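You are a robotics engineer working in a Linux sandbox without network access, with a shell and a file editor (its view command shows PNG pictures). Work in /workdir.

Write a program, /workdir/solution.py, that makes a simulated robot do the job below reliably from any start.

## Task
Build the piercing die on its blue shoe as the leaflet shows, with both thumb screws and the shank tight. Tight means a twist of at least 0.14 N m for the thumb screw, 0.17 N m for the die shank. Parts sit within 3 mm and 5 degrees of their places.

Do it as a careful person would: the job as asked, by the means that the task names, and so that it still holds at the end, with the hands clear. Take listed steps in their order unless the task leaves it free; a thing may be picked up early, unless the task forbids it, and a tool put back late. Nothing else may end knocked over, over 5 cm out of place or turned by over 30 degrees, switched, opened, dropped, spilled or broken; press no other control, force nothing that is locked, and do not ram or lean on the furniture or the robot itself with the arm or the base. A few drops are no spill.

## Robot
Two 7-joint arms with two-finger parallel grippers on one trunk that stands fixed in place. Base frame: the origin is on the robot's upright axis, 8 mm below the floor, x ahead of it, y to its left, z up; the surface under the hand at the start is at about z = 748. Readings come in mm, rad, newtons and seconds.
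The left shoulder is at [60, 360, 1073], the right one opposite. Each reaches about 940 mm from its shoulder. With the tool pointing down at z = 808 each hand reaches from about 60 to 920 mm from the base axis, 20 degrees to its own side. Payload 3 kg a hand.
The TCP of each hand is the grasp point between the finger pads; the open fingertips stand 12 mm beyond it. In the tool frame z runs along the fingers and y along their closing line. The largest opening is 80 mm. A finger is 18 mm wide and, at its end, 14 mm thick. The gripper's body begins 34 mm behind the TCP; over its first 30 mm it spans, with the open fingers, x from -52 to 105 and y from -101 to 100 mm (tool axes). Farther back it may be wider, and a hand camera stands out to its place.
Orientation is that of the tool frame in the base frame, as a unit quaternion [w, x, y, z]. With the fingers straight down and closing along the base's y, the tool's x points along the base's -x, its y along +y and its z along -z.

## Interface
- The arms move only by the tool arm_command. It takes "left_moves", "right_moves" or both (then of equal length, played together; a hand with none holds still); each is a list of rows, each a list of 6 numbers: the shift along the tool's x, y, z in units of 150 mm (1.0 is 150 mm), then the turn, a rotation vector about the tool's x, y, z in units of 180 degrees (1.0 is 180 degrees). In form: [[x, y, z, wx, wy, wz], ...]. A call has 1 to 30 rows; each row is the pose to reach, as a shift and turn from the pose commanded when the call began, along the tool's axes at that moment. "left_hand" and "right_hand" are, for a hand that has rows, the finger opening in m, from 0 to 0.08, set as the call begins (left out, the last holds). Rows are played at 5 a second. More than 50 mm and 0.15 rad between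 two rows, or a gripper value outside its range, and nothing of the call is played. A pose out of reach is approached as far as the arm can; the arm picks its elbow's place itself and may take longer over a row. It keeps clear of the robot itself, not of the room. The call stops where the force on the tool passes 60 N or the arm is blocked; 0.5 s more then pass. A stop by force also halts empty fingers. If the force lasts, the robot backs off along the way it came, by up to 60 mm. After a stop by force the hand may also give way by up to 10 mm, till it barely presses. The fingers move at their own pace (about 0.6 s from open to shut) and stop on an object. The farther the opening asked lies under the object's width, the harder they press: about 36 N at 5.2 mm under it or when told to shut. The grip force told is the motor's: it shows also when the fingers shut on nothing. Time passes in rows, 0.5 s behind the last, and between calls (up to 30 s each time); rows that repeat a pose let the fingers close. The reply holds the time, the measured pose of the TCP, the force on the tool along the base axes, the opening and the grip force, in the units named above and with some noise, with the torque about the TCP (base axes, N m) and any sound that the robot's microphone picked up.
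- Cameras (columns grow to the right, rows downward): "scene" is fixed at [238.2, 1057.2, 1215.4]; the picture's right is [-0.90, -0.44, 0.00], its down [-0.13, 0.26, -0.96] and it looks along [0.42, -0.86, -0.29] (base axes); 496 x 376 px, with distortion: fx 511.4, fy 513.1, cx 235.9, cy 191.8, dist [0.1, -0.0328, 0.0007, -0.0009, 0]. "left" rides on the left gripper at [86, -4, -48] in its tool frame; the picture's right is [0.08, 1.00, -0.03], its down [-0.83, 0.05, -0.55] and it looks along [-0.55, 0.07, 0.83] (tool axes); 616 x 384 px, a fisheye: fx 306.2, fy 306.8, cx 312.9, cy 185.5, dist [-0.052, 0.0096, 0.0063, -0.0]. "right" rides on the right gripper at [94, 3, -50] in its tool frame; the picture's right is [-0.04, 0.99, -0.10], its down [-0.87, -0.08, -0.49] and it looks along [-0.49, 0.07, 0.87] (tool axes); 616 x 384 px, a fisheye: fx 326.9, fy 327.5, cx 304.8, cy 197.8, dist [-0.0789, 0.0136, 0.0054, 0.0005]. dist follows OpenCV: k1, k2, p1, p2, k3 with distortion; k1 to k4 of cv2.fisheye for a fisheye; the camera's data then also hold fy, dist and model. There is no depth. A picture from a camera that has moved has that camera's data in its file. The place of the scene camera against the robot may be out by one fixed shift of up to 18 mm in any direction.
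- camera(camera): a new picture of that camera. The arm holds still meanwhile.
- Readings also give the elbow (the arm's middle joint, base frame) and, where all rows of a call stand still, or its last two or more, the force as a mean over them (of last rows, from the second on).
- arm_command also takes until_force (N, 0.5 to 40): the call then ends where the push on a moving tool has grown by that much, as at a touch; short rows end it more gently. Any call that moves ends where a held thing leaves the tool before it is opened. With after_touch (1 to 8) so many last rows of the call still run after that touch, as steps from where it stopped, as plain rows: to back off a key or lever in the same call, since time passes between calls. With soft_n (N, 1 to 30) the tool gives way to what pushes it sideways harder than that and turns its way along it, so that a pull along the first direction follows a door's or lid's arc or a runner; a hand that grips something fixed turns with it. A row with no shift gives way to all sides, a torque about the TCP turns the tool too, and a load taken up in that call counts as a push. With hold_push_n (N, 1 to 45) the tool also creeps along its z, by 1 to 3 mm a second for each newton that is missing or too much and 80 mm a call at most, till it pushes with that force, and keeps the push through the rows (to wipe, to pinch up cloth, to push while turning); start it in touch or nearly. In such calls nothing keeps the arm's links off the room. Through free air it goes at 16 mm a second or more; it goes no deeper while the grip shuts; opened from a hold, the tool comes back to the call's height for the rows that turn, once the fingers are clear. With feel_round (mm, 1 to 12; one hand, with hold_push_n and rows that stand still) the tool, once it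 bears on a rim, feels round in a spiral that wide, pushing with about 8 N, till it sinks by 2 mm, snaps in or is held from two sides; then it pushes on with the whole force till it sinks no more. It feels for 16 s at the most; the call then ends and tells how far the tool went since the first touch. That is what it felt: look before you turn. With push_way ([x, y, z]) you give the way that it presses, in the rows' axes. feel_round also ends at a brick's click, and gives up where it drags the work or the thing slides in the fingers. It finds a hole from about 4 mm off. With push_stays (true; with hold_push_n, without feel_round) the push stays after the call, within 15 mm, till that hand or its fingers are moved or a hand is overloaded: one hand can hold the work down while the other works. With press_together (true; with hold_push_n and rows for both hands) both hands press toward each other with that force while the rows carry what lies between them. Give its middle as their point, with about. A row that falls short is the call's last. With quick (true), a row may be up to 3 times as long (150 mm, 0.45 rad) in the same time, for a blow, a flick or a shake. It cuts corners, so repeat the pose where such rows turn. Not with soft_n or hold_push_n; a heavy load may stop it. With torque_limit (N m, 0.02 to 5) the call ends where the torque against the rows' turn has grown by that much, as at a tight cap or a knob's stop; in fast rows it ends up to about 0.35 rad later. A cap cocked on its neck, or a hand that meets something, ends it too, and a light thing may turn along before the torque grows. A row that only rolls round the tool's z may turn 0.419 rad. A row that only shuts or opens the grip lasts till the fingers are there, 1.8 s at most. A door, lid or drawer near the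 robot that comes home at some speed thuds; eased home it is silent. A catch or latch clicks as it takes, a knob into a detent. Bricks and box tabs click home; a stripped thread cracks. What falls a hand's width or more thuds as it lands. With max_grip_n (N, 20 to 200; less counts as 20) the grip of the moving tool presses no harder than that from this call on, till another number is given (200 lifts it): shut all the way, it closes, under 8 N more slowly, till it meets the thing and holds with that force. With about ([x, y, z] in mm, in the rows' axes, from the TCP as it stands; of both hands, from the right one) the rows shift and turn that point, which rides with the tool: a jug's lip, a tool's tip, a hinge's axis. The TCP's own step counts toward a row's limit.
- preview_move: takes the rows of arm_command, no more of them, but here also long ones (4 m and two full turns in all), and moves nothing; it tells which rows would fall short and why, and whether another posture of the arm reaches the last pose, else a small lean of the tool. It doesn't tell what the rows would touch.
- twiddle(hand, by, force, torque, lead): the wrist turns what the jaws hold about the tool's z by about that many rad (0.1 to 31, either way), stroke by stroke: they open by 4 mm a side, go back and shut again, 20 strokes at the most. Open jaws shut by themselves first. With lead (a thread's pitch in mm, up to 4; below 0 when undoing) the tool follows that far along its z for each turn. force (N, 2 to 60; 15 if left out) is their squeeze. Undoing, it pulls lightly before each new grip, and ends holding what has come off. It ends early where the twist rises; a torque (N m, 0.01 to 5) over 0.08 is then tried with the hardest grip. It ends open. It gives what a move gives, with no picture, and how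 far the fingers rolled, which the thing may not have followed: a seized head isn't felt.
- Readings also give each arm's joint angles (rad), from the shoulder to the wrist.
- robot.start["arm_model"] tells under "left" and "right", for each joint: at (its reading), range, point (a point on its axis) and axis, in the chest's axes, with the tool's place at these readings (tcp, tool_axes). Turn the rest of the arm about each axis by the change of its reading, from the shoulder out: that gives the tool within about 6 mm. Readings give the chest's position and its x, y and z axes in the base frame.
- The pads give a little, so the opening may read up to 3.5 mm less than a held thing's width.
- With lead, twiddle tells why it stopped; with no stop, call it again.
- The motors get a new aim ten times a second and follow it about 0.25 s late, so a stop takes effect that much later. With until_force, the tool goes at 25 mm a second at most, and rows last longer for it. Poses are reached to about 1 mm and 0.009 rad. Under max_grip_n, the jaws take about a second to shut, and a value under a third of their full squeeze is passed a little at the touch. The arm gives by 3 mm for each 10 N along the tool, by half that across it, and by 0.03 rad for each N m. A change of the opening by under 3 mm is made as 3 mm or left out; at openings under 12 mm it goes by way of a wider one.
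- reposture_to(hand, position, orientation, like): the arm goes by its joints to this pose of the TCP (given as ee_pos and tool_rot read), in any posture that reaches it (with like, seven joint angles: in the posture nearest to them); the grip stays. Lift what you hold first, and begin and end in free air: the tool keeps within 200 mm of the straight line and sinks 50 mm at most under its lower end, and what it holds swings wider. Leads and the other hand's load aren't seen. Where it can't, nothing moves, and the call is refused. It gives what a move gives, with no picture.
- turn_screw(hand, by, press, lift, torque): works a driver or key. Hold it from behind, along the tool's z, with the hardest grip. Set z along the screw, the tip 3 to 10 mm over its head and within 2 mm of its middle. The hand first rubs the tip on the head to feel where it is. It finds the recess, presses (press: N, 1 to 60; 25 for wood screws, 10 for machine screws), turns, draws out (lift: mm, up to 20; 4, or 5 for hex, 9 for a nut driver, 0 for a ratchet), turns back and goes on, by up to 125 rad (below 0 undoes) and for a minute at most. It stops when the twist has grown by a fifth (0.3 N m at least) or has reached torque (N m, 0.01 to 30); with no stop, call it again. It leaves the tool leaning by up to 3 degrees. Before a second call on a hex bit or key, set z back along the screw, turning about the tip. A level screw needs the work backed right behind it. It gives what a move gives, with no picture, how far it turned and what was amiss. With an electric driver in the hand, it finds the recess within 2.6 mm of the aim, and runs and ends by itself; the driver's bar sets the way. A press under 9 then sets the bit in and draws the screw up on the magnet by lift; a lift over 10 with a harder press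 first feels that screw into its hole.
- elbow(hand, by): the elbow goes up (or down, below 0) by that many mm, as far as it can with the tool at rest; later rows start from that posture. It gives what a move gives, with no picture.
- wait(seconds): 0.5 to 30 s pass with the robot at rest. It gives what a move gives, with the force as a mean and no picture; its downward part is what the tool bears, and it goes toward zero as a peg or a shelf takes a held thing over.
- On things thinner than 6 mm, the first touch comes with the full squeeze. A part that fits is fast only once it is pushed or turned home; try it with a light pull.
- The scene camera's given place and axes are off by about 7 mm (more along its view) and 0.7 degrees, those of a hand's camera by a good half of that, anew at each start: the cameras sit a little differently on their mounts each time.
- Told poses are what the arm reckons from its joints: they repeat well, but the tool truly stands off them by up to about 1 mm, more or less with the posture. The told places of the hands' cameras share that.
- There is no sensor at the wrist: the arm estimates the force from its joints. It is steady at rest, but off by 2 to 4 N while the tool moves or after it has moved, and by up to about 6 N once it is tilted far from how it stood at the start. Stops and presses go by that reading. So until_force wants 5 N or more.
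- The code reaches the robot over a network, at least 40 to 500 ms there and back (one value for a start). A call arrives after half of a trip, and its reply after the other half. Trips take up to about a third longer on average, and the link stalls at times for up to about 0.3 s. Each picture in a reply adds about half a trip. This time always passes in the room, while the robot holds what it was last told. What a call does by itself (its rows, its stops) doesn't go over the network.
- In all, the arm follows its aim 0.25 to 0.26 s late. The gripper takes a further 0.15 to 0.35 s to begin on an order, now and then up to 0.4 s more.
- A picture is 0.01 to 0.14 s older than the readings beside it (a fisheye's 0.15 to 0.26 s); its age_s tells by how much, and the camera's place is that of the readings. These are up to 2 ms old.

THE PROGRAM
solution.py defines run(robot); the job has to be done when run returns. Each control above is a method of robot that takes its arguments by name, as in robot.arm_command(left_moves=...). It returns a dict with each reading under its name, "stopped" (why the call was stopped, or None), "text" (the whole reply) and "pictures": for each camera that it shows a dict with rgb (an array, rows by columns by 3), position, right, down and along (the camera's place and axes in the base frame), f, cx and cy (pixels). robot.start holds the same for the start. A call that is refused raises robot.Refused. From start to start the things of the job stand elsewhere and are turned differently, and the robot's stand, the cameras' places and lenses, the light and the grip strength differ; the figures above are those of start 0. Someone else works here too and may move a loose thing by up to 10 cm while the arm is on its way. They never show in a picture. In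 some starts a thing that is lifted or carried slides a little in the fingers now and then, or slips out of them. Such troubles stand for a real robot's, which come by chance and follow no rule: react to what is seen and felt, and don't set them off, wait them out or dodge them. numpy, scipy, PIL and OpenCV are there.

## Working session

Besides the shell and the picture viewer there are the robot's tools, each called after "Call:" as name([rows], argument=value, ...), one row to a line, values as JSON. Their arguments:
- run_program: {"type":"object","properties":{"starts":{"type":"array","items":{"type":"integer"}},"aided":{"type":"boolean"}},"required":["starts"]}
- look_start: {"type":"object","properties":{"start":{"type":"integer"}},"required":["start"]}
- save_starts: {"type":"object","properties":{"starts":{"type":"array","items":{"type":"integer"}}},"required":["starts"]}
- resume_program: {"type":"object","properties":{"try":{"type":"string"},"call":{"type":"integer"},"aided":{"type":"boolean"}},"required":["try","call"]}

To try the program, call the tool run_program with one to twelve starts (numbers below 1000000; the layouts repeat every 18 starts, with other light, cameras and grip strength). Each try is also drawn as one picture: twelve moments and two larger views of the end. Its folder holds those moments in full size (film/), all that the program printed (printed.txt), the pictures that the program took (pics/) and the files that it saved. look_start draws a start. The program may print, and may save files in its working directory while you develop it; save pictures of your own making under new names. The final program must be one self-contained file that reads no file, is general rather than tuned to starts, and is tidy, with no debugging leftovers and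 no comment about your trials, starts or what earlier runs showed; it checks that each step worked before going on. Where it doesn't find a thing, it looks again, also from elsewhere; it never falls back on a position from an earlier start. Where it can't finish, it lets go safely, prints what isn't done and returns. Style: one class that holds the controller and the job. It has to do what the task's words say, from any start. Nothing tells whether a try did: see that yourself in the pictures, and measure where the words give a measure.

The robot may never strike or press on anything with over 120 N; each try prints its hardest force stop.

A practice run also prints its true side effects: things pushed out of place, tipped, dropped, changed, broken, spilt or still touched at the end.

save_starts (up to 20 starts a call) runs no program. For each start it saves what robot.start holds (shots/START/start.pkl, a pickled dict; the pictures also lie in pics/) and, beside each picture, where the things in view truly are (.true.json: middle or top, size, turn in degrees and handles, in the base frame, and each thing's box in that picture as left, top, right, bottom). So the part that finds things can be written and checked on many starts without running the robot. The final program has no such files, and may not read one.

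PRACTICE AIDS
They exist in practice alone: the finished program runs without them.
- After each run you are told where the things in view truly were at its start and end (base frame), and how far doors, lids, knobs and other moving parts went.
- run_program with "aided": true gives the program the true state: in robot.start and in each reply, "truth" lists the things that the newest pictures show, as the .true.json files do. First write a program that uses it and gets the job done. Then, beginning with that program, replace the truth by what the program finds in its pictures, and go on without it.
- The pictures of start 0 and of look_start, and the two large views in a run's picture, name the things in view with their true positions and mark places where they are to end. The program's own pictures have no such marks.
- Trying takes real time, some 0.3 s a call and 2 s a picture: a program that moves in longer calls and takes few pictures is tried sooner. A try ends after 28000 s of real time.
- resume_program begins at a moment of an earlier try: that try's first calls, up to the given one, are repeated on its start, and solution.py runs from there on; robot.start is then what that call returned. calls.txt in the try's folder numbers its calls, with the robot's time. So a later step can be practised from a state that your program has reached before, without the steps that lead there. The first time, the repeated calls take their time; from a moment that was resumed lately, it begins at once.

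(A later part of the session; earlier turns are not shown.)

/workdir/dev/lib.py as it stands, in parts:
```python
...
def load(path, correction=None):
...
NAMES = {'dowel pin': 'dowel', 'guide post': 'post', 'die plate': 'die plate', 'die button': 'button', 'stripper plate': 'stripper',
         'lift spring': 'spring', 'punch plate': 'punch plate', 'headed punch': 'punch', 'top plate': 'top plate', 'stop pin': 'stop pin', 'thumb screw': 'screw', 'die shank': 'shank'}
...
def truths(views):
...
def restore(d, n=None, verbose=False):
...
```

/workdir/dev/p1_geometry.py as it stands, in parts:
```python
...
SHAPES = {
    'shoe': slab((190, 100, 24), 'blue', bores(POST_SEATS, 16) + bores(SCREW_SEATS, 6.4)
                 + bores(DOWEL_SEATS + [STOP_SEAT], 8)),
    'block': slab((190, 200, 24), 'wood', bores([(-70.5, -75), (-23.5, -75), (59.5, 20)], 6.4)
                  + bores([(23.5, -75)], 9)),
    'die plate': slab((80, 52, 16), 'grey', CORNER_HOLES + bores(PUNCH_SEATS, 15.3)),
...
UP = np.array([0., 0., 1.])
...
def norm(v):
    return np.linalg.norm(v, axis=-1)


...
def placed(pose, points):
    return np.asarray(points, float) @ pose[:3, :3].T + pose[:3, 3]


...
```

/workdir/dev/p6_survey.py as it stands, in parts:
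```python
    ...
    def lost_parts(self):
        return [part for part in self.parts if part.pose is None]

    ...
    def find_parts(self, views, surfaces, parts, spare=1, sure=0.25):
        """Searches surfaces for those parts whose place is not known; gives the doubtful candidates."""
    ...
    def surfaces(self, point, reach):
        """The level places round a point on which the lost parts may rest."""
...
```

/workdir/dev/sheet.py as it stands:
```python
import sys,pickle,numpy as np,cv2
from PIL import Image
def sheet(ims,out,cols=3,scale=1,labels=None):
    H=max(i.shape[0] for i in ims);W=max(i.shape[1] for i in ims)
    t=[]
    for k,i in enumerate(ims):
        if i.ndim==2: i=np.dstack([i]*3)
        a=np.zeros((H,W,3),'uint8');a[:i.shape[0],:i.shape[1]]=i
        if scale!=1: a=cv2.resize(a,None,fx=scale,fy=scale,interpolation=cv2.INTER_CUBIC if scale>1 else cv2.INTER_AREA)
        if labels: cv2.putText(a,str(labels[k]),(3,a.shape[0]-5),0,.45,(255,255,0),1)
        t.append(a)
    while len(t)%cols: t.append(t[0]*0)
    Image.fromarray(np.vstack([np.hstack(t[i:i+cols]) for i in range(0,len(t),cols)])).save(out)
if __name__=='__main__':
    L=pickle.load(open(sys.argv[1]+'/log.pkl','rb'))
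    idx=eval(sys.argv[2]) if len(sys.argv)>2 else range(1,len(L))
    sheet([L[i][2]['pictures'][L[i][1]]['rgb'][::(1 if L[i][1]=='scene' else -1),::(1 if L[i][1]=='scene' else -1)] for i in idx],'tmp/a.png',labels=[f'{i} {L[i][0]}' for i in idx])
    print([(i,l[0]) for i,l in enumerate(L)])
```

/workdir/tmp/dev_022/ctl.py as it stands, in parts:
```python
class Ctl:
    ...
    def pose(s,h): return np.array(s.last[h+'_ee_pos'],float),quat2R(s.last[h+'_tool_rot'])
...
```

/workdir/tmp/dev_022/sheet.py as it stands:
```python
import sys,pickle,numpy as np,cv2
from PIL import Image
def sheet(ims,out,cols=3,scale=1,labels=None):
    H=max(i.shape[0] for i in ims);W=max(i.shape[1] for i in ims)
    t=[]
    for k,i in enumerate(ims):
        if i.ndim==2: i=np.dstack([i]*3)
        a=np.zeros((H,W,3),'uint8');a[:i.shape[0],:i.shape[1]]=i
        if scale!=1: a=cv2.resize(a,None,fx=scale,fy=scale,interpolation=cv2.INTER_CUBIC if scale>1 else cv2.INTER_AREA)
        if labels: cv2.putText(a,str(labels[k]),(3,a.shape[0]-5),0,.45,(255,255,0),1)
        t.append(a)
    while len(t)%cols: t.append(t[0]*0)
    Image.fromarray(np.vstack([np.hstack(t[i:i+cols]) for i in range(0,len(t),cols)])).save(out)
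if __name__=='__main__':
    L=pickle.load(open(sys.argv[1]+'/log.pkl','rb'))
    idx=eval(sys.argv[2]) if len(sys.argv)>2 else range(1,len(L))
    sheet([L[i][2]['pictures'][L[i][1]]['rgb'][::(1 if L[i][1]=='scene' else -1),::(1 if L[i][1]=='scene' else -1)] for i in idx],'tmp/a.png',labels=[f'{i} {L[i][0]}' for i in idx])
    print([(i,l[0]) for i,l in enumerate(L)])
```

```bash
cd /workdir; cat > tmp/t20.py <<'E'
exec(open('/workdir/dev/lib.py').read())
import re,time
only=[a for a in sys.argv[2:]]
for d in sorted(glob.glob('/workdir/runs/'+sys.argv[1]+'*')):
    fs=sorted(glob.glob(d+'/v/*.pkl'))
    for l in open(d+'/log.txt'):
        m=re.match(r'\[(\d+) .*FAILURE the (.*) slipped',l)
        if not m: continue
        n,kind=int(m[1]),m[2]
        if only and f'{d[-3:]}:{n}' not in only: continue
        after=[f for f in fs if int(f[-8:-4])>n]
        i=next((i for i,f in enumerate(after[:9]) if any(p.pose is None and p.kind==kind for p in pickle.load(open(f,'rb'))[1]['parts'])),None)
        if i is None: continue
        b=restore(d,int(after[i][-8:-4])); views=[load(f) for f in after[i:i+2]]
        T=[t for t in truths(views+[Record(truth=pickle.load(open(f,'rb'))[2]) for f in after[i:i+4]]) if NAMES[t['name']]==kind]
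        part=next(p for p in b.lost_parts() if p.kind==kind); log=[]; b.note=lambda *a: log.append(a); t0=time.time()
        b.open_seats=lambda: [s for s in b.seats if s.part is None and s.kind==kind]
        b.find_parts(views,b.surfaces(part.last,170),[part],sure=0.3)
        c=sorted([a for a in log if a[0]=='cand'],key=lambda a:-a[-1])
        if part.pose is None: r='NONE'
        else:
            mid=placed(part.pose,(0,0,-SHAPES[kind].length*b.scale/2))+(part.seat.proud*UP if part.seat else 0); t=min(T,key=lambda t:norm(t['centre']-mid),default=None)
            r=f"err {t and (t['centre']-mid).round(1)} tilt {np.degrees(np.arccos(part.pose[2,2].clip(-1,1))):.0f}/{t and t['tilt']} floor {part.floor-b.level:.0f} {'SEAT' if part.seat else ''}"
        print(f'{d[-3:]}:{n}',kind,r,[round(float(a[-1]),2) for a in c[:3]],f'{time.time()-t0:.0f}s',flush=True)
        if only:
            print([(t['centre'],t['tilt']) for t in T])
            for a in c[:5]: print('   ',*[np.round(x,2) if not isinstance(x,str) else x for x in a])
E
python tmp/t20.py 022 2>&1 | tail -50
```

```text
199:107 dowel err [ 0.3 -0.4 -0.4] tilt 0/0 floor 22  [1.0, 0.87, 0.75] 3s
199:807 post err [-116.   -59.5    6.9] tilt 90/90 floor 15  [1.0, 0.4, 0.34] 3s
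200:162 dowel err [ 76.  132.1   9.1] tilt 90/90 floor 15  [0.66, 0.65, 0.64] 3s
200:194 dowel err [-0.9  0.4 -1.4] tilt 0/2 floor 24 SEAT [0.67, 0.36, 0.32] 2s
200:327 die plate err [ 0.9 -0.5  0.5] tilt 0/0 floor 0  [0.99, 0.22, 0.02] 1s
200:437 button err [ 0.1 -0.  -0.6] tilt 45/47 floor 39  [0.84, 0.3, 0.23] 1s
200:849 stripper err [0.7 0.8 0.2] tilt 0/0 floor 0  [0.99, 0.08, 0.05] 2s
200:1028 post err [-0.6  1.3 -0.9] tilt 0/0 floor 24  [0.72, 0.17, 0.15] 2s
200:1089 post err [-0.2  0.6 -0.2] tilt 0/0 floor 23  [0.74, 0.23, 0.23] 3s
202:114 punch plate err [-0.3 -0.1  0.2] tilt 0/0 floor 0  [0.98, 0.7, 0.06] 1s
202:238 dowel err [ 0.5 -0.9 -0.3] tilt 0/0 floor 23  [1.0, 0.64, 0.54] 3s
202:317 dowel err [ 0.8 -1.1 -0.2] tilt 0/0 floor 23  [1.0, 0.74, 0.65] 3s
202:675 post err [ 0.6 -1.3 -0.7] tilt 0/0 floor 23 SEAT [0.76, 0.07, 0.03] 2s
202:735 post err [ 0.3 -1.3 -0.5] tilt 0/0 floor 23 SEAT [0.73, 0.48, 0.24] 2s
203:504 dowel err [-0.1  0.6 -0.1] tilt 0/0 floor 24  [1.0, 0.73, 0.45] 2s
203:599 button err [ 0.1 -0.1  0.3] tilt 0/0 floor 0  [0.41, 0.2, 0.0] 2s
203:631 button NONE [0.2, 0.18, 0.01] 2s
203:748 stop pin err [ 0.4 -0.9  0.5] tilt 90/90 floor 24  [0.57, 0.05, 0.05] 1s
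203:869 stripper err [ 0.1 -1.6 -0.1] tilt 0/0 floor 0  [0.88, 0.04, 0.0] 2s
203:1139 spring NONE [0.12, 0.11, 0.04] 2s
204:100 die plate err [-0.5  0.9 -0.9] tilt 0/0 floor 0  [0.99, 0.06, 0.01] 1s
204:165 dowel err [ 48.3 172.1   4.2] tilt 90/0 floor 16  [0.75, 0.74, 0.54] 3s
204:369 button err [-0.9 -0.  -0.8] tilt 0/0 floor 0  [0.91, 0.1, 0.06] 1s
204:555 screw err [-0.2 -0.1 -0.9] tilt 78/78 floor 0  [0.63, 0.2, 0.17] 3s
204:635 screw NONE [0.06, 0.03, 0.01] 2s
204:1073 post err [-1.   0.7 -1.3] tilt 90/90 floor 0  [1.0, 0.72, 0.34] 3s
206:195 dowel err [ 0.  -0.5 -1.3] tilt 90/90 floor 0  [0.74, 0.16, 0.01] 2s
206:228 dowel err [-0.1  0.4 -1. ] tilt 90/90 floor 0  [0.67, 0.24, 0.03] 2s
206:428 button err [-0.2  0.4 -0.6] tilt 90/91 floor 40  [0.65, 0.15, 0.12] 2s
206:842 button err [ 0.  -1.  -0.8] tilt 0/0 floor 0  [0.85, 0.41, 0.33] 2s
206:1736 punch plate err [-0.4 -0.2 -0.7] tilt 8/9 floor 112  [0.6, 0.6, 0.05] 3s
207:292 button NONE [0.0, 0.0, 0.0] 2s
207:442 button err [-0.7 -0.9  0.4] tilt 90/90 floor 0  [0.54, 0.15, 0.11] 1s
207:475 stripper err [-0.1 -0.1 -0.2] tilt 0/0 floor 14  [0.84, 0.0, 0.0] 1s
207:504 stripper err [ 0.   0.1 -0. ] tilt 0/0 floor 14  [0.86, 0.16, 0.14] 2s
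207:631 post err [ 83.7 258.9   3.8] tilt 90/0 floor 50  [0.8, 0.34, 0.34] 3s
207:691 post err [-0.4  1.3 -0. ] tilt 0/0 floor 24 SEAT [0.86, 0.41, 0.38] 3s
209:354 button err [-0.4  0.1  0.3] tilt 44/46 floor 38  [0.85, 0.34, 0.18] 1s
209:736 stop pin err [-0.1 -0.6 -0. ] tilt 0/0 floor 23 SEAT [0.79, 0.2, 0.13] 2s
209:1212 post err [-0.6  0.2 -0.1] tilt 0/0 floor 23  [0.76, 0.03, 0.02] 2s
```

```bash
cd /workdir && ls && wc -l dev/*.py && cat build.sh && cat dev/p1*.py
```

```text
__pycache__
build.sh
dev
hard
lg
lgr
pics
runs
shots
solution.py
start0
tmp
    32 dev/base.py
    38 dev/ctl.py
    56 dev/debug.py
   102 dev/lib.py
   186 dev/p1_geometry.py
   242 dev/p2_vision.py
   271 dev/p3_fit.py
   325 dev/p4_arm.py
    81 dev/p5_look.py
   291 dev/p6_survey.py
   160 dev/p7_grip.py
   234 dev/p8_room.py
   267 dev/p9_job.py
    18 dev/sheet.py
    31 dev/t_close.py
     7 dev/t_job.py
    18 dev/t_post.py
    44 dev/t_slip.py
    17 dev/t_survey.py
    32 dev/t_tw.py
  2452 total
#!/bin/sh
# usage: build.sh test_file [run_dir call]
cd /workdir && cat dev/p[1-9]*.py dev/debug.py dev/$1 > solution.py
if [ -n "$2" ]; then python -c "
import base64,zlib,sys
print('RESUME =',base64.b64encode(zlib.compress(open('runs/$2/c/%04d.pkl'%$3,'rb').read())))" >> solution.py; fi
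python -m py_compile solution.py && wc -l solution.py
"""Builds the piercing die D-33 with two arms, their hand cameras and their sense of force.

Lengths are in mm and angles in rad. A thing's frame lies in the middle of its upper face or
end, with z pointing out of it. The sizes below are nominal: one common scale is measured on
the shoe.
"""
from contextlib import suppress
from functools import cache, partial, reduce
from itertools import product
from types import SimpleNamespace as Record

import cv2
import numpy as np
from scipy.optimize import least_squares, linprog
from scipy.spatial.transform import Rotation

# ---------------------------------------------------------------------------- the parts

POST_SEATS = [(-60, 0), (60, 0)]
DOWEL_SEATS = [(-29, -16), (29, 16)]
SCREW_SEATS = [(-29, 16), (29, -16)]
PUNCH_SEATS = [(-9.5, 0), (9.5, 0)]
STOP_SEAT = (0, 39)
LABEL = np.array([(x, y, 0) for x in range(-26, 27, 2) for y in (-47, -42, -37)])     # at the shoe's front
PIN_SLOTS = [(x, -30) for x in (-70.5, -23.5, 23.5, 70.5)]     # in the wooden block
SLOTS = {'dowel': PIN_SLOTS, 'punch': PIN_SLOTS, 'post': [(-60.5, 20), (-5.5, 20)]}
SLOT_DEPTH = 20


def bores(seats, diameter):
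    return [(x, y, diameter / 2) for x, y in seats]


def slab(size, colour, holes):
    return Record(round=False, plain=False, size=np.array(size, float), length=size[2], colour=colour,
                  holes=np.array(holes, float))


def turned(*steps, bore=0., chamfer=0.8):
    """A round part: from its top down, the (length, diameter, colour) of each step."""
    ends = np.cumsum([0] + [step[0] for step in steps])
    return Record(round=True, length=ends[-1], radius=steps[0][1] / 2, bore=bore / 2, chamfer=chamfer,
                  colour=steps[0][2], plain=len(steps) == 1,
                  steps=[(-a, -b, s[1] / 2, s[2]) for a, b, s in zip(ends, ends[1:], steps)])


CORNER_HOLES = bores(DOWEL_SEATS, 8.4) + bores(SCREW_SEATS, 7)
SHAPES = {
    'shoe': slab((190, 100, 24), 'blue', bores(POST_SEATS, 16) + bores(SCREW_SEATS, 6.4)
                 + bores(DOWEL_SEATS + [STOP_SEAT], 8)),
    'block': slab((190, 200, 24), 'wood', bores([(-70.5, -75), (-23.5, -75), (59.5, 20)], 6.4)
                  + bores([(23.5, -75)], 9)),
    'die plate': slab((80, 52, 16), 'grey', CORNER_HOLES + bores(PUNCH_SEATS, 15.3)),
    'stripper': slab((80, 52, 11), 'grey', CORNER_HOLES + bores(PUNCH_SEATS, 9)),
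    'punch plate': slab((156, 44, 14), 'grey', bores(POST_SEATS, 16.6) + bores(PUNCH_SEATS, 11.4)),
    'top plate': slab((156, 44, 12), 'blue', bores(POST_SEATS, 16.6) + bores([(0, 0)], 7.2)),
    'dowel': turned((41, 8, 'steel')),
    'post': turned((118, 16, 'steel'), chamfer=1.2),
    'punch': turned((4, 11, 'black'), (34, 8, 'black'), (8, 6, 'black'), chamfer=0.3),
    'button': turned((16, 15, 'yellow'), bore=6),
    'stop pin': turned((16, 14, 'red'), (22, 8, 'steel')),
    'spring': turned((64, 27, 'yellow'), bore=19, chamfer=0.3),
    'screw': turned((12, 22, 'yellow'), (5, 10, 'yellow'), (33, 5.4, 'steel')),
    'shank': turned((20, 25, 'steel'), (6, 25, 'black'), (14, 25, 'steel'), (17, 5.4, 'steel'), chamfer=1.5),
}

# The leaflet's steps: the part, its seats and the slab that they are measured from; then, over
# that slab, the height of the seated part's top, the height at which its foot meets the guiding
# hole or pin, and how far short of its seat the fingers may have to let go of it.
STEPS = [
    ('dowel', DOWEL_SEATS, 'shoe', 29, 0, 0),
    ('die plate', [(0, 0)], 'shoe', 16, 29, 0),
    ('button', PUNCH_SEATS, 'die plate', 0, 0, 9),
    ('stop pin', [STOP_SEAT], 'shoe', 26, 0, 0),
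    ('stripper', [(0, 0)], 'die plate', 11, 13, 0),
    ('screw', SCREW_SEATS, 'stripper', 17, 0, 12),
    ('post', POST_SEATS, 'shoe', 98, 0, 0),
    ('spring', POST_SEATS, 'shoe', 64, 98, 8),
    ('punch plate', [(0, 0)], 'shoe', 78, 98, 0),
    ('punch', PUNCH_SEATS, 'punch plate', 0, 0, 12),
    ('top plate', [(0, 0)], 'punch plate', 12, 20, 2),
    ('shank', [(0, 0)], 'top plate', 40, 0, 5),
]
TIGHT = {'screw': 0.14, 'shank': 0.17}     # N m
THREAD_PITCH = 1.
SEARCH_ORDER = [('punch plate', 'top plate'), ('die plate', 'stripper'), ('spring',), ('post',), ('screw',),
                ('stop pin',), ('shank',), ('button',), ('punch',), ('dowel',)]
BENCH_LEVEL = 745.              # roughly
WORK_AREA = (400, -680), (1120, 680)
LEAFLET_HALF_WIDTH = 215
LEAFLET_SLOPE = 0.42            # how far the leaflet leans back for each mm of height

# ---------------------------------------------------------------------------- geometry

HANDS = ('left', 'right')
OTHER = {'left': 'right', 'right': 'left'}
SIDE = {'left': 1, 'right': -1}
UP = np.array([0., 0., 1.])
DOWN = np.diag([-1., 1., -1.])  # the tool with its fingers straight down
FINGERTIP = 12.                 # how far the fingertips stand beyond the TCP


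def rotation(vector):
    return Rotation.from_rotvec(vector).as_matrix()


def rotvec(matrix):
    return Rotation.from_matrix(matrix).as_rotvec()


def spin(angle):
    return rotation(np.multiply.outer(angle, UP))


def attitude(yaw, lean=0., roll=0.):
    """The tool facing yaw, with its fingers leaned that way (camera down) and rolled sideways."""
    return spin(yaw) @ rotation([0, -lean, 0]) @ rotation([roll, 0, 0]) @ DOWN


def wrap(angle):
    return (angle + np.pi) % (2 * np.pi) - np.pi


def norm(v):
    return np.linalg.norm(v, axis=-1)


def unit(v):
    return v / np.maximum(norm(v), 1e-9)[..., None]


def heading(v):
    return np.arctan2(v[..., 1], v[..., 0])


def ramp(x, low, high):
    return np.clip((x - low) / (high - low), 0, 1)


def frame(rot=np.eye(3), pos=(0, 0, 0)):
    """A pose, or a stack of poses, as 4 x 4 matrices."""
    pose = np.zeros(np.broadcast_shapes(np.shape(rot)[:-2], np.shape(pos)[:-1]) + (4, 4))
    pose[..., :3, :3], pose[..., :3, 3], pose[..., 3, 3] = rot, pos, 1
    return pose


def shifted(pose, shift):
    return frame(pose[..., :3, :3], pose[..., :3, 3] + shift)


def placed(pose, points):
    return np.asarray(points, float) @ pose[:3, :3].T + pose[:3, 3]


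def circle(radius, count, z=0.):
    a = np.arange(count) * 2 * np.pi / count
    return np.c_[radius * np.cos(a), radius * np.sin(a), np.full(count, z)]


def lattice(xs, ys, zs=(0.,)):
    return np.array(list(product(xs, ys, zs)), float).reshape(-1, 3)


def span(low, high, step):
    return np.linspace(low, high, int(np.ceil(abs(high - low) / step)) + 1)


def around(point, reach):
    return point[:2] - reach, point[:2] + reach


def rim(half_x, half_y, step, z=0.):
    return np.vstack([lattice(span(-half_x, half_x, step), (-half_y, half_y), [z]),
                      lattice((-half_x, half_x), span(-half_y, half_y, step)[1:-1], [z])])


def hand_boxes(gap):
    """The hand as boxes (x range, y range, z range) in the tool frame, pads first."""
    g = gap / 2
    finger = [((-9, 9), (g, g + 14), (-7, FINGERTIP)), ((-10, 10), (g + 8, g + 19), (-15, -7)),
              ((-11, 11), (g + 10, g + 26), (-34, -15))]
    boxes = [(x, sorted((s * y[0], s * y[1])), z) for x, y, z in finger for s in (1, -1)]
    return boxes + [((-22, 22), (-102, 102), (-50, -34)), ((-32, 32), (-104, 104), (-110, -50)),
                    ((-53, -22), (-17, 17), (-82, -45)), ((32, 80), (-10, 10), (-100, -66)),
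                    ((74, 112), (-20, 20), (-86, -46))]
```

```bash
cd /workdir && cat dev/p2*.py
```

```text
# ---------------------------------------------------------------------------- pictures

def project(view, points, camera=None):
    """Pixels of base frame points in a hand camera's fisheye picture."""
    camera = view.camera if camera is None else camera
    return to_pixels(view, (np.asarray(points, float) - camera[:3, 3]) @ camera[:3, :3])


def to_pixels(view, local):
    radius = np.hypot(local[..., 0], local[..., 1]) + 1e-9
    angle = np.arctan2(radius, local[..., 2])
    bent = angle * np.polyval([*view.dist[::-1], 1], np.minimum(angle, 1.3) ** 2)
    return local[..., :2] * (bent / radius)[..., None] * view.focal + view.centre


def sample(image, pixels):
    image, pixels = np.asarray(image, np.float32), np.asarray(pixels, np.float32)
    return cv2.remap(image, pixels[..., 0], pixels[..., 1], cv2.INTER_LINEAR)


def blank_out(mask, pixels, margin):
    hull = cv2.convexHull(np.clip(pixels, -2000, 2000).round().astype(np.int32))
    cv2.fillConvexPoly(mask, hull, 0)
    cv2.polylines(mask, [hull], True, 0, 2 * margin + 1)


def shades(rgb):
    """Brightness and two colour differences for finding edges, and their usual slope from grain."""
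    r, g, b = np.moveaxis(np.sqrt(rgb.astype(np.float32) + 4), 2, 0)
    image = cv2.GaussianBlur(np.dstack([(r + g + b) / 3, 2 * (r - g), 1.5 * (b - g)]), (0, 0), 0.85)
    return image, np.median(norm(np.gradient(image[60:-60, 100:-100], axis=1)))


def make_view(picture, hand, tool, gap, correction, green):
    """A picture with its lens, its told pose and a mask of what the hand leaves free."""
    axes = np.array([picture['right'], picture['down'], picture['along']], float).T
    told = frame(Rotation.from_matrix(axes).as_matrix(), picture['position'])
    view = Record(hand=hand, tool=tool, gap=gap, told=told, camera=told, rgb=picture['rgb'],
                  dist=np.array(picture['dist']), focal=np.array([picture['f'], picture['fy']]),
                  centre=np.array([picture['cx'], picture['cy']]))
    if correction is not None:
        view.camera = calibrated(view, correction)
    view.free = free_of_hand(view, gap)
    view.shades, view.grain = shades(view.rgb)
    view.green = bench_green(view) if green is None else green
    view.colours = {material: np.float16(likeness) for material, likeness in colours(view).items()}
    return view


def free_of_hand(view, gap):
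    """A mask of the lens's circle less the fingers at an opening."""
    rows, columns = np.indices(view.rgb.shape[:2])
    mask = (np.hypot(columns - view.centre[0], rows - view.centre[1]) < 308).astype(np.float32)
    for box in hand_boxes(gap)[:7]:
        corners = lattice(*(np.linspace(*side, 5) for side in box))
        blank_out(mask, project(view, placed(view.tool, corners)), 16 if view.camera is view.told else 4)
    return mask


def tones(view):
    """Red against green, blue against green and brightness, all as logarithms."""
    log = np.log(cv2.GaussianBlur(view.rgb.astype(np.float32), (0, 0), 0.8) + 8)
    return np.dstack([log[..., 0] - log[..., 1], log[..., 2] - log[..., 1], log[..., 1]])


def bench_green(view):
    """The tone that the bench has in a camera, from a picture that shows much of it."""
    pixels = project(view, lattice(range(620, 930, 6), range(-520, 520, 6), [BENCH_LEVEL]))[None]
    values = sample(tones(view), pixels)[sample(view.free, pixels) > 0.99]
    green = (values[:, 0] + values[:, 1] < -0.12) & (np.abs(values[:, 0] - values[:, 1]) < 0.38)
    return np.median(values[green] if green.mean() > 0.3 else values, axis=0)


def bench_tone(view, tone):
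    """The commonest tone of a picture near its camera's green."""
    values, middle = tone[::4, ::4][view.free[::4, ::4] > 0], view.green
    for _ in range(4):
        weight = np.exp(-norm((values - middle) / (0.07, 0.07, 0.6)) ** 2)
        middle = (weight @ values + 100 * view.green) / (weight.sum() + 100)
    return middle


def colours(view):
    """How much each pixel looks like each material, judged against the green bench."""
    tone = tones(view)
    r, b, light = np.moveaxis(tone - bench_tone(view, tone).astype(np.float32), 2, 0)
    red = ramp(r, 0.65, 0.85)
    yellow = ramp(-b, 0.1, 0.28) * ramp(r - b, 0.35, 0.55) * ramp(r, 0.1, 0.2) * (1 - red)
    plain = 1 - ramp(np.abs(r - b), 0.2, 0.32)
    grey = ramp(r + b, 0.1, 0.22) * plain
    bench = (1 - ramp(np.hypot(r, b), 0.08, 0.17)) * ramp(light, -1, -0.7)
    local = light - cv2.blur(light * bench, (61, 61)) / (cv2.blur(bench, (61, 61)) + 1e-3)
    return {'bench': bench, 'ground': bench, 'red': red, 'yellow': yellow,
            'blue': ramp(b - r, 0.2, 0.32), 'grey': grey, 'light': light,
            'wood': ramp(r, 0.2, 0.3) * ramp(r - b, 0.25, 0.4) * (1 - ramp(-b, 0.5, 0.7)) * (1 - red),
            'steel': np.maximum(grey, plain * ramp(np.abs(local), 0.2, 0.4)),
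            'black': ramp(-light, 0.35, 0.7) * ramp(r + b, 0, 0.15),
            'paper': grey * ramp(light, 0, 0.25)}


# ---------------------------------------------------------------------------- finding things

def resting_tilts(kind):
    """How a part can rest: upright, on its side and, where its ends differ, on its head."""
    shape = SHAPES[kind]
    return [0, np.pi / 2, np.pi][:1 if not shape.round else 2 if shape.plain else 3]


def steady_tilts(kind):
    """How a part is best put down: slender and top-heavy ones on their side."""
    return [0] if not SHAPES[kind].round else [0, np.pi / 2] if kind in ('button', 'spring', 'stop pin') else [np.pi / 2]


def tipped_tilt(kind):
    """The tilt of a lying part whose thin end has sunk to the ground."""
    (_, neck, radius, _), *stem = SHAPES[kind].steps
    return np.pi / 2 - min((np.arctan2(radius - r, neck - end) for _, end, r, _ in stem), default=0)


def resting_pose(kind, tilt, scale, x, y, level, yaw):
    """The pose of a thing at rest with its middle over (x, y); lying, its top points to yaw."""
    rot = spin(yaw) @ rotation([0, tilt, 0])
    pose = frame(rot, (x, y, 0) + rot[:, 2] * SHAPES[kind].length * scale / 2)
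    return shifted(pose, (level - placed(pose, np.vstack(solids(kind, scale)))[:, 2].min()) * UP)


def propped(kind, pose, scale, floor, obstacles):
    """A lying thing's pose, lifted and tipped so that it bears on a floor and on the prisms under it."""
    shape = SHAPES[kind]
    middle = placed(pose, -shape.length * scale / 2 * UP)
    if shape.round:
        underside = np.vstack([placed(pose, np.outer(span(a, b, 3), UP) * scale) - r * scale * UP
                               for a, b, r, _ in shape.steps])
    else:
        underside = placed(pose, lattice(*(span(-side / 2, side / 2, 4) for side in shape.size[:2]), [-shape.length]) * scale)
    under = np.where(plan_distance(underside, obstacles) < -1.5, obstacles[:, 6], floor).max(1)
    ways = unit(pose[:3, [2] if shape.round else [0, 1]].T * (1, 1, 0))
    levers = np.c_[np.ones(len(under)), (underside - middle) @ ways.T]
    lift, *slopes = linprog(np.eye(1 + len(ways))[0], -levers, underside[:, 2] - under,
                            bounds=[(None, None)] + [(-0.7, 0.7)] * len(ways)).x
    return frame(rotation(np.cross(slopes @ ways, UP)), middle + lift * UP) @ shifted(pose, -middle)


def tilted(kind, pose, scale, turn):
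    """A pose turned about the thing's middle, by a rotation vector in its own axes."""
    middle = -SHAPES[kind].length * scale / 2 * UP
    return pose @ frame(rotation(turn), middle) @ frame(pos=-middle)


def stencil(kind, tilt, scale):
    """A thing seen from above: groups of (material, heights, points about its middle)."""
    if kind == 'leaflet':
        xs = np.linspace(-1, 1, 24) * (LEAFLET_HALF_WIDTH - 10)
        ends = np.array([-1, 1]) * (LEAFLET_HALF_WIDTH + 20)
        return [('paper', (6,), lattice(xs, [6 * LEAFLET_SLOPE])),
                ('paper', (70,), lattice(xs, [70 * LEAFLET_SLOPE])),
                ('around ground', (0,), np.vstack([lattice(xs, [-6]), lattice(ends, [0, 3, 6])]))]
    shape = SHAPES[kind]
    top = shape.length * scale
    if not shape.round:
        x, y = shape.size[:2] * scale / 2
        return [(shape.colour, (top,), rim(x - 4, y - 4, x / 6)),
                ('around ground', (0, top), rim(x + 5, y + 5, x / 6)),
                ('hole', (top,), np.vstack([circle(max(r - 3.5, 0), 4) + (u, v, 0)
                                            for u, v, r in shape.holes * scale]))]
    radius = shape.radius * scale
    steps = [(a * scale, b * scale, r * scale, colour) for a, b, r, colour in shape.steps]
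    if tilt != np.pi / 2:
        _, end, r, colour = steps[0]
        heights = (2, -end - 2) if tilt else (top + end + 2, top - 2)
        mirrors = colour == 'steel' and not tilt        # upright steel shows the ground in its flank
        return [(colour, heights[mirrors:], circle(0.7 * r, 12)), ('around ground', (0, top), circle(radius + 4, 16))]
    groups = [(colour, (radius,), lattice(top / 2 + span(a - 2, b + 2, 4), np.array([-1, 0, 1]) * max(r - 4, 0) * 0.7))
              for a, b, r, colour in steps if a - b > 7]
    around = [lattice(top / 2 + span(a - 3, b + 3, 5), (-r - 5, r + 5)) for a, b, r, _ in steps]
    around.append(lattice((-top / 2 - 6, top / 2 + 6), (-3, 0, 3)))
    return groups + [('around ground', (radius,), np.vstack(around))]


def plan_view(views, low, high, level, cell=2.):
    """The pictures merged into maps of a level patch; layer() gives the map of one material."""
    grid = np.stack(np.meshgrid(np.arange(low[0], high[0], cell), np.arange(low[1], high[1], cell),
                                [level], indexing='ij'), -1)[:, :, 0]
    coarse = cv2.resize(grid, (grid.shape[1] // 3, grid.shape[0] // 3))
    layers = {}

    def one_view(view, material, height):
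        points = coarse + UP * height
        ray = view.camera[:3, 3] - points
        pixels, weight = (cv2.resize(values.astype(np.float32), grid.shape[1::-1]) for values in
                          (project(view, points), unit(ray)[..., 2] ** 3 * 300 / norm(ray)))
        weight = weight * sample(view.free, pixels)
        if material != 'hole':
            return sample(view.colours[material], pixels), weight
        brush = np.ones((int(20 / cell) | 1,) * 2)
        dip = cv2.morphologyEx(sample(view.colours['light'], pixels), cv2.MORPH_BLACKHAT, brush)
        return ramp(dip, 0.08, 0.35), weight

    def layer(material, heights):
        """A thing's own material shows at all of its heights, that around it at one at least."""
        key = material, tuple(np.round(heights))
        if key not in layers:
            merge, unseen = (np.max, 0.6) if material.startswith('around') else (np.min, 0.2)
            total, weights = 0.01 * unseen, 0.01
            for view in views:
                values, weight = zip(*(one_view(view, material.split()[-1], h) for h in heights))
                total, weights = total + np.min(weight, 0) * merge(values, 0), weights + np.min(weight, 0)
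            layers[key] = total / weights
        return layers[key]

    return Record(layer=layer, grid=grid, cell=cell)


def matches(plan, groups, yaws, count, allowed=True):
    """The best places (score, x, y, yaw) for a stencil among the allowed cells of a plan."""
    maps = [plan.layer(material, heights) for material, heights, _ in groups]
    extent = max(norm(points).max() for _, _, points in groups)
    stride = 2 if extent > 150 else 1
    near = int(norm(groups[0][2]).min() / plan.cell) + 2
    likely = (cv2.dilate(maps[0], np.ones((2 * near + 1,) * 2)) > 0.35) & allowed
    cells = np.argwhere(likely[::stride, ::stride]) * stride
    pad = int(extent / plan.cell) + 2
    steps = (maps[0].shape[1] + 2 * pad, 1)
    maps = [np.pad(values, pad, constant_values=0.2).ravel() for values in maps]
    index = (cells + pad) @ steps
    best, best_yaw = np.zeros(len(cells)), np.zeros(len(cells))
    for yaw in yaws:
        alive, score = np.arange(len(cells)), np.ones(len(cells))
        for i, (values, (material, _, points)) in enumerate(zip(maps, groups)):
            offsets = np.round((points @ spin(yaw).T)[:, :2] / plan.cell).astype(int) @ steps
            share = sum(values[index[alive] + offset] for offset in offsets) / len(offsets)
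            score = score * share ** (2 if material.startswith('around') else 0.6 if i else 1)
            alive, score = alive[score > 0.06], score[score > 0.06]
        better = score > best[alive]
        best[alive[better]], best_yaw[alive[better]] = score[better], yaw
    found = []
    while len(found) < count and best.max(initial=0) > 0:
        i = best.argmax()
        found.append((best[i], *plan.grid[tuple(cells[i])][:2], best_yaw[i]))
        best[norm(cells - cells[i]) * plan.cell < max(12, extent / 2)] = 0
    return found
```

```bash
cd /workdir && cat dev/p3*.py
```

```text
# ---------------------------------------------------------------------------- measuring things

def solids(kind, scale):
    """Corner points of each convex piece of a thing, in its own frame."""
    shape = SHAPES[kind]
    if not shape.round:
        x, y = shape.size[:2] / 2
        return [np.vstack([rim(x, y, 12), rim(x, y, 12, -shape.length)]) * scale]
    return [np.vstack([circle(r, 16, a), circle(r, 16, b)]) * scale for a, b, r, _ in shape.steps]


def slab_outline(shape):
    """Points on a slab's holes and upper edges, their outward directions and their group."""
    points, outward = [], []
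    for x, y, r in shape.holes:
        ring = circle(1, int(14 + 2 * r))
        points.append(ring * r + (x, y, 0))
        outward.append(-ring)
    on_holes = sum(map(len, points))
    x, y = shape.size[:2] / 2
    for s in (-1, 1):
        for edge, way in ((lattice(span(4 - x, x - 4, 5), [s * y]), (0, s, 0)),
                          (lattice([s * x], span(4 - y, y - 4, 4)), (s, 0, 0))):
            points.append(edge)
            outward.append(np.tile(way, (len(edge), 1)))
    points, outward = np.vstack(points), np.vstack(outward)
    return points, np.cross(UP, outward), outward, (np.arange(len(points)) >= on_holes).astype(int)


def turned_outline(shape, eye):
    """The same for a round part, seen from eye in its own frame."""
    pieces = []
    toward = unit(eye * (1, 1, 0))

    def ring(radius, z, side=None):
        ways = circle(1, int(20 + 2 * radius))
        pieces.extend((way * radius + UP * z, np.cross(UP, way), way) for way in ways
                      if side is None or side * (way @ toward - radius / (norm(eye[:2]) + 1e-6)) > 0)

    for i, (a, b, r, _) in enumerate(shape.steps):
        grazing = r / (norm(eye[:2]) + 1e-6)
        for s in (-1, 1) if grazing < 0.5 else ():
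            way = toward * grazing + s * np.cross(UP, toward) * np.sqrt(1 - grazing ** 2)
            pieces += [(way * r + UP * z, UP, way) for z in span(a - 1, b + 1, 2)]
        for z, sign, j in ((a, 1, i - 1), (b, -1, i + 1)):
            beyond = shape.steps[j][2] if 0 <= j < len(shape.steps) else 0
            faces_eye, chamfer = sign * (eye[2] - z) > 0, min(shape.chamfer, r / 5)
            if faces_eye and not beyond:
                ring(r - chamfer, z, 1)
                ring(r - 0.1 * chamfer, z - 0.7 * sign * chamfer, -1)
                if shape.bore:
                    ring(shape.bore, z)
            elif beyond < r:
                ring(r - 0.4 * chamfer, z - 0.4 * sign * chamfer, -1 if faces_eye else 1)
            elif beyond == r and sign > 0:
                ring(r, z, 1)
    points, tangent, outward = map(np.array, zip(*pieces))
    rays = points[:, None] + unit(eye - points)[:, None] * np.arange(2, 45.)[:, None]
    covered = np.zeros(len(points), bool)
    for a, b, r, _ in shape.steps:
        covered |= ((rays[..., 2] < a - 0.7) & (rays[..., 2] > b + 0.7) & (norm(rays[..., :2]) < r - 0.7)).any(1)
    return points[~covered], tangent[~covered], outward[~covered], np.ones((~covered).sum(), int)


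def find_edges(view, kind, pose, scale, window, floor):
    """Looks across a thing's expected outline, within window mm, for its edges in the picture."""
    shape = SHAPES[kind]
    eye = placed(np.linalg.inv(pose), view.camera[:3, 3]) / scale
    points, tangent, outward, group = turned_outline(shape, eye) if shape.round else slab_outline(shape)
    pixels, ahead, beside = (project(view, placed(pose, p * scale))
                             for p in (points, points + 0.1 * tangent, points + 0.1 * outward))
    along = unit(ahead - pixels)
    across = along[:, ::-1] * (1, -1)
    across *= np.sign(np.sum(across * (beside - pixels), 1))[:, None]
    width = max(2., window * view.focal[0] / (norm(eye) * scale))
    steps = np.arange(-np.ceil(width) - 4, np.ceil(width) + 4.1, 0.5)
    line = pixels[:, None] + across[:, None] * steps[:, None]
    slope = np.gradient(np.mean([sample(view.shades, line + t * along[:, None]) for t in (-1, 0, 1)], 0), 0.5, axis=1)
    strength = norm(slope) / view.grain
    strength[group == 0] *= np.where(slope[group == 0, :, 0] < 0, 1, 0.3)
    peaks = (strength >= np.roll(strength, 1, 1)) & (strength >= np.roll(strength, -1, 1))
    merit = strength * peaks * np.exp(-(steps / width) ** 2) * (np.abs(steps) <= width + 1)
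    best, rows = np.clip(merit.argmax(1), 2, len(steps) - 3), np.arange(len(points))
    low, top, high = (strength[rows, best + i] for i in (-2, 0, 2))
    offset = steps[best] + np.clip(0.5 * (high - low) / np.maximum(2 * top - low - high, 1e-6), -0.5, 0.5)
    seen = sample(view.free, line[:, np.abs(steps) <= 3]).min(1) > 0.99
    seen &= placed(pose, points * scale)[:, 2] > floor
    weight = ramp(top * (merit.max(1) > 0), 1, 5)
    return Record(view=view, points=points[seen], across=across[seen], group=group[seen],
                  pixels=(pixels + across * offset[:, None])[seen], weight=weight[seen],
                  share=seen.mean())


def edge_errors(edges, pose, scale, bloom, camera=None):
    """How far each edge lies off the outline, in pixels; blur widens each group by its bloom."""
    expected = project(edges.view, placed(pose, edges.points * scale), camera)
    return np.sum((edges.pixels - expected) * edges.across, 1) - bloom[edges.group]


def fit(views, kind, pose, scale, axes, spread, windows=(4, 2, 1, 0.5), floor=0.):
    """Fits a thing's outline, as far as it lies above floor, to pictures.

    spread says how far it may move along and turn about the three axes of the pose axes, and
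    how far its scale may change. The result's support is the share of the outline that was found.
    """
    spread = np.r_[spread, 0.4, 0.4]
    loose = spread > 0

    def unpack(x):
        values = np.zeros(9)
        values[loose] = x * spread[loose]
        motion = axes @ frame(rotation(values[3:6]), values[:3]) @ np.linalg.inv(axes)
        return motion @ pose, scale + values[6], values[7:]

    def errors(x):
        return np.concatenate([edge_errors(edges, *unpack(x)) for edges in found])

    def misfit(x, softness):
        """Stray edges count for little, and all those of one picture for no more than 16."""
        error = errors(x) * weight / softness
        trust = softness * np.sqrt(16 * len(views) / max(len(error), 20))
        return np.r_[trust * np.sign(error) * np.sqrt(np.log1p(error ** 2)), x]

    x = np.zeros(loose.sum())
    for window in windows:
        found = [find_edges(view, kind, *unpack(x)[:2], window, floor) for view in views]
        weight = np.concatenate([edges.weight for edges in found])
        x = least_squares(misfit, x, args=[max(window, 0.6)], ftol=1e-4).x
    hits = (np.abs(errors(x)) < 1.2) & (weight > 0.4)
    by_view = np.split(hits, np.cumsum([len(edges.weight) for edges in found])[:-1])
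    return Record(pose=unpack(x)[0], scale=unpack(x)[1], edges=found, support=hits.sum() / max(len(hits), 20),
                  supports=[(some.sum() + 3) / (len(some) + 6) for some in by_view])


def coverage(view, kind, pose, scale, floor=0.):
    """In a picture, the share of a thing's own colour within its outline, and that of ground round it."""
    def share(region, material):
        return ((region * view.free * view.colours[material]).sum() + 5) / ((region * view.free).sum() + 10)

    masks = np.ones((3, *view.free.shape), np.float32)
    for solid, (mask, margin) in product(solids(kind, scale), zip(masks, (0, 3, 6))):
        blank_out(mask, project(view, np.maximum(placed(pose, solid), (-np.inf, -np.inf, floor))), margin)
    return share(1 - masks[0], SHAPES[kind].colour), share(masks[1] - masks[2], 'ground')


def calibrated(view, correction):
    return view.told @ frame(rotation(correction[3:6]), correction[:3])


def adjust_camera(sightings, pose, scale, rise=15.):
    """The error of a camera's mount that best explains the shoe's edges in several pictures."""
    spread = np.array([4, 4, 6, 0.007, 0.007, 0.007, 15, 15, rise, 0.1, 0.05, 0.4, 0.4])

    def unpack(x):
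        v = x * spread
        return v[:6], frame(spin(v[9]) @ pose[:3, :3], pose[:3, 3] + v[6:9]), scale + v[10], v[11:]

    def errors(x):
        correction, *shoe = unpack(x)
        error = np.concatenate([edge_errors(edges, *shoe, calibrated(edges.view, correction)) * edges.weight
                                for edges in sightings])
        return np.r_[error / np.sqrt(0.5 + np.hypot(0.5, error / 1.2)), 0.5 * x]

    return unpack(least_squares(errors, np.zeros(len(spread))).x)[:3]


# ---------------------------------------------------------------------------- reach and room

UPPER_ARM, FOREARM = 327., 393.
FULL_STRETCH = 714.             # the farthest that a wrist is sent from its shoulder
PICK_OPENING = 10.              # how much wider than a part the fingers come down on it
RELEASE_OPENING = 8.
GRIPS_PER_SLANT = 8
SHOVE_SKEW = 0.25               # how far askew a slab follows a push on its side


def prisms(kind, pose, scale):
    """A thing as upright prisms: rows of x, y, yaw, half length, half width, rounding and top."""
    if kind == 'leaflet':
        return [(*placed(pose, (0, LEAFLET_SLOPE * (z - 20) + 60, 0))[:2], heading(pose[:3, 0]),
                 LEAFLET_HALF_WIDTH + 15, 60, 0, pose[2, 3] + z) for z in range(20, 320, 30)]
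    shape = SHAPES[kind]
    if not shape.round:
        top = placed(pose, solids(kind, scale)[0])[:, 2].max()
        return [(*pose[:2, 3], heading(pose[:3, 0]), *shape.size[:2] * scale / 2, 0, top)]
    rows, tilt = [], norm(pose[:2, 2])
    for a, b, r, _ in shape.steps:
        ends, r = placed(pose, np.outer((a, b), UP) * scale), r * scale
        half = norm(ends[0, :2] - ends[1, :2]) / 2
        body = (half, r, 0) if tilt > 0.7 else (half, 0, r)
        rows.append((*ends.mean(0)[:2], heading(pose[:3, 2]), *body, ends[:, 2].max() + r * tilt))
    return rows


def plan_distance(points, obstacles):
    """Distance, seen from above, of each point from each prism; below zero inside it."""
    x, y, yaw, half_x, half_y, rounding, _ = np.asarray(obstacles).T
    dx, dy = points[..., 0, None] - x, points[..., 1, None] - y
    u = np.abs(dx * np.cos(yaw) + dy * np.sin(yaw)) - half_x
    v = np.abs(dy * np.cos(yaw) - dx * np.sin(yaw)) - half_y
    return np.hypot(np.maximum(u, 0), np.maximum(v, 0)) + np.minimum(np.maximum(u, v), 0) - rounding


@cache
def hand_points(gap):
    """Points on the underside of the hand, in the tool frame."""
    points = []
    for i, (x, y, z) in enumerate(hand_boxes(gap)):
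        step = 5 if i < 6 else 11
        points.append(lattice(span(*x, step), span(*y, step), z[1:]))
        points.append(lattice(x, span(*y, 2 * step), span(*z, 2 * step)[:-1]))
    return np.vstack(points)


def grip_width(kind, scale):
    shape = SHAPES[kind]
    return scale * (2 * shape.radius if shape.round else shape.size[1])


def side_grips(kind, scale, slant):
    """Ways to hold a part by its sides at a slant: poses of the tool in its frame and how poor each is."""
    shape = SHAPES[kind]
    if shape.round:
        asides, depths = np.arange(-12, 13, 1.5), np.r_[np.arange(-9, 12, 1.5), np.arange(12, shape.length / 2, 8)]
        thick = min(b for _, b, r, _ in shape.steps if r == shape.radius)
        flank = lattice([0], [0], np.arange(thick + 0.25, 0, 0.5)) * scale
    else:
        asides, depths = np.array([-40, -20, 0, 20, 40]), np.arange(-9, shape.length - 10, 0.5)
        flank = lattice(np.arange(0.5, shape.size[0]) - shape.size[0] / 2, [0], -np.arange(0.5, shape.length)) * scale
    rot, places = rotation([0, -slant, 0]) @ DOWN, lattice(asides, [0], -depths)
    x, _, z = np.moveaxis((flank - places[:, None]) @ rot, 2, 0)
    edge = np.minimum(9 - np.abs(x), np.minimum(FINGERTIP - z, z + 7))
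    contact = ramp(edge, -0.5, 1.5).sum(1) * (0.5 if shape.round else 0.07) + 1e-6
    costs = 8 / contact + 0.7 * np.sqrt(abs(slant)) + slant ** 2 + np.abs(places) @ (0.03, 0, 0.005)
    off_palm = (np.vstack(solids(kind, scale)) @ rot[:, 2]).min() - places @ rot[:, 2] > -30
    best = [i for i in np.argsort(costs) if contact[i] > 3 and off_palm[i]]
    return frame(rot, places[best]), costs[best]


def end_grips(length):
    """The same for holding a lying round part by its two ends."""
    axis = np.array([(0, 0, 3), (0, 0, 6), (0, 0, 9.5), (3, 0, 6), (-3, 0, 6), (5, 0, 8), (-5, 0, 8),
                     (7.5, 0, 9.5), (-7.5, 0, 9.5)])
    return frame(rotation([np.pi / 2, 0, 0]), -length / 2 * UP) @ frame(pos=-axis), 1.3 + 0.05 * norm(axis)


@cache
def square_grips(kind, scale):
    """A part's grips: for each width that it can be held by, the opening and groups of like grips."""
    shape = SHAPES[kind]
    slants = np.radians(np.arange(-150, 151, 7.5) if shape.round else np.arange(-45, 46, 7.5))
    families = [(grip_width(kind, scale), [side_grips(kind, scale, slant) for slant in slants])]
    if shape.round and shape.length < 66:
        families.append((shape.length * scale, [end_grips(shape.length * scale)]))
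    return [Record(width=width, opening=width + PICK_OPENING, groups=groups) for width, groups in families]


@cache
def skew_grips(kind, scale):
    """The same with the fingers askew to a lying part, which they turn as they close."""
    width, slants = grip_width(kind, scale), np.radians(np.outer((-1, 1), np.arange(45, 136, 15))).ravel()
    square = [side_grips(kind, scale, slant) for slant in slants]
    return [Record(width=width, opening=width / np.cos(skew) + 30 * abs(np.tan(skew)) + PICK_OPENING,
                   groups=[(frame(rotation([skew, 0, 0]) @ tools[:, :3, :3], tools[:, :3, 3]), costs + 2 + 4 * abs(skew))
                           for tools, costs in square]) for skew in np.radians([-44, -22, 22, 44])]


def symmetries(kind):
    """The turns about its axis that leave a part as it is."""
    return frame(spin(np.radians(np.arange(0, 360, 10 if SHAPES[kind].round else 180))))
```

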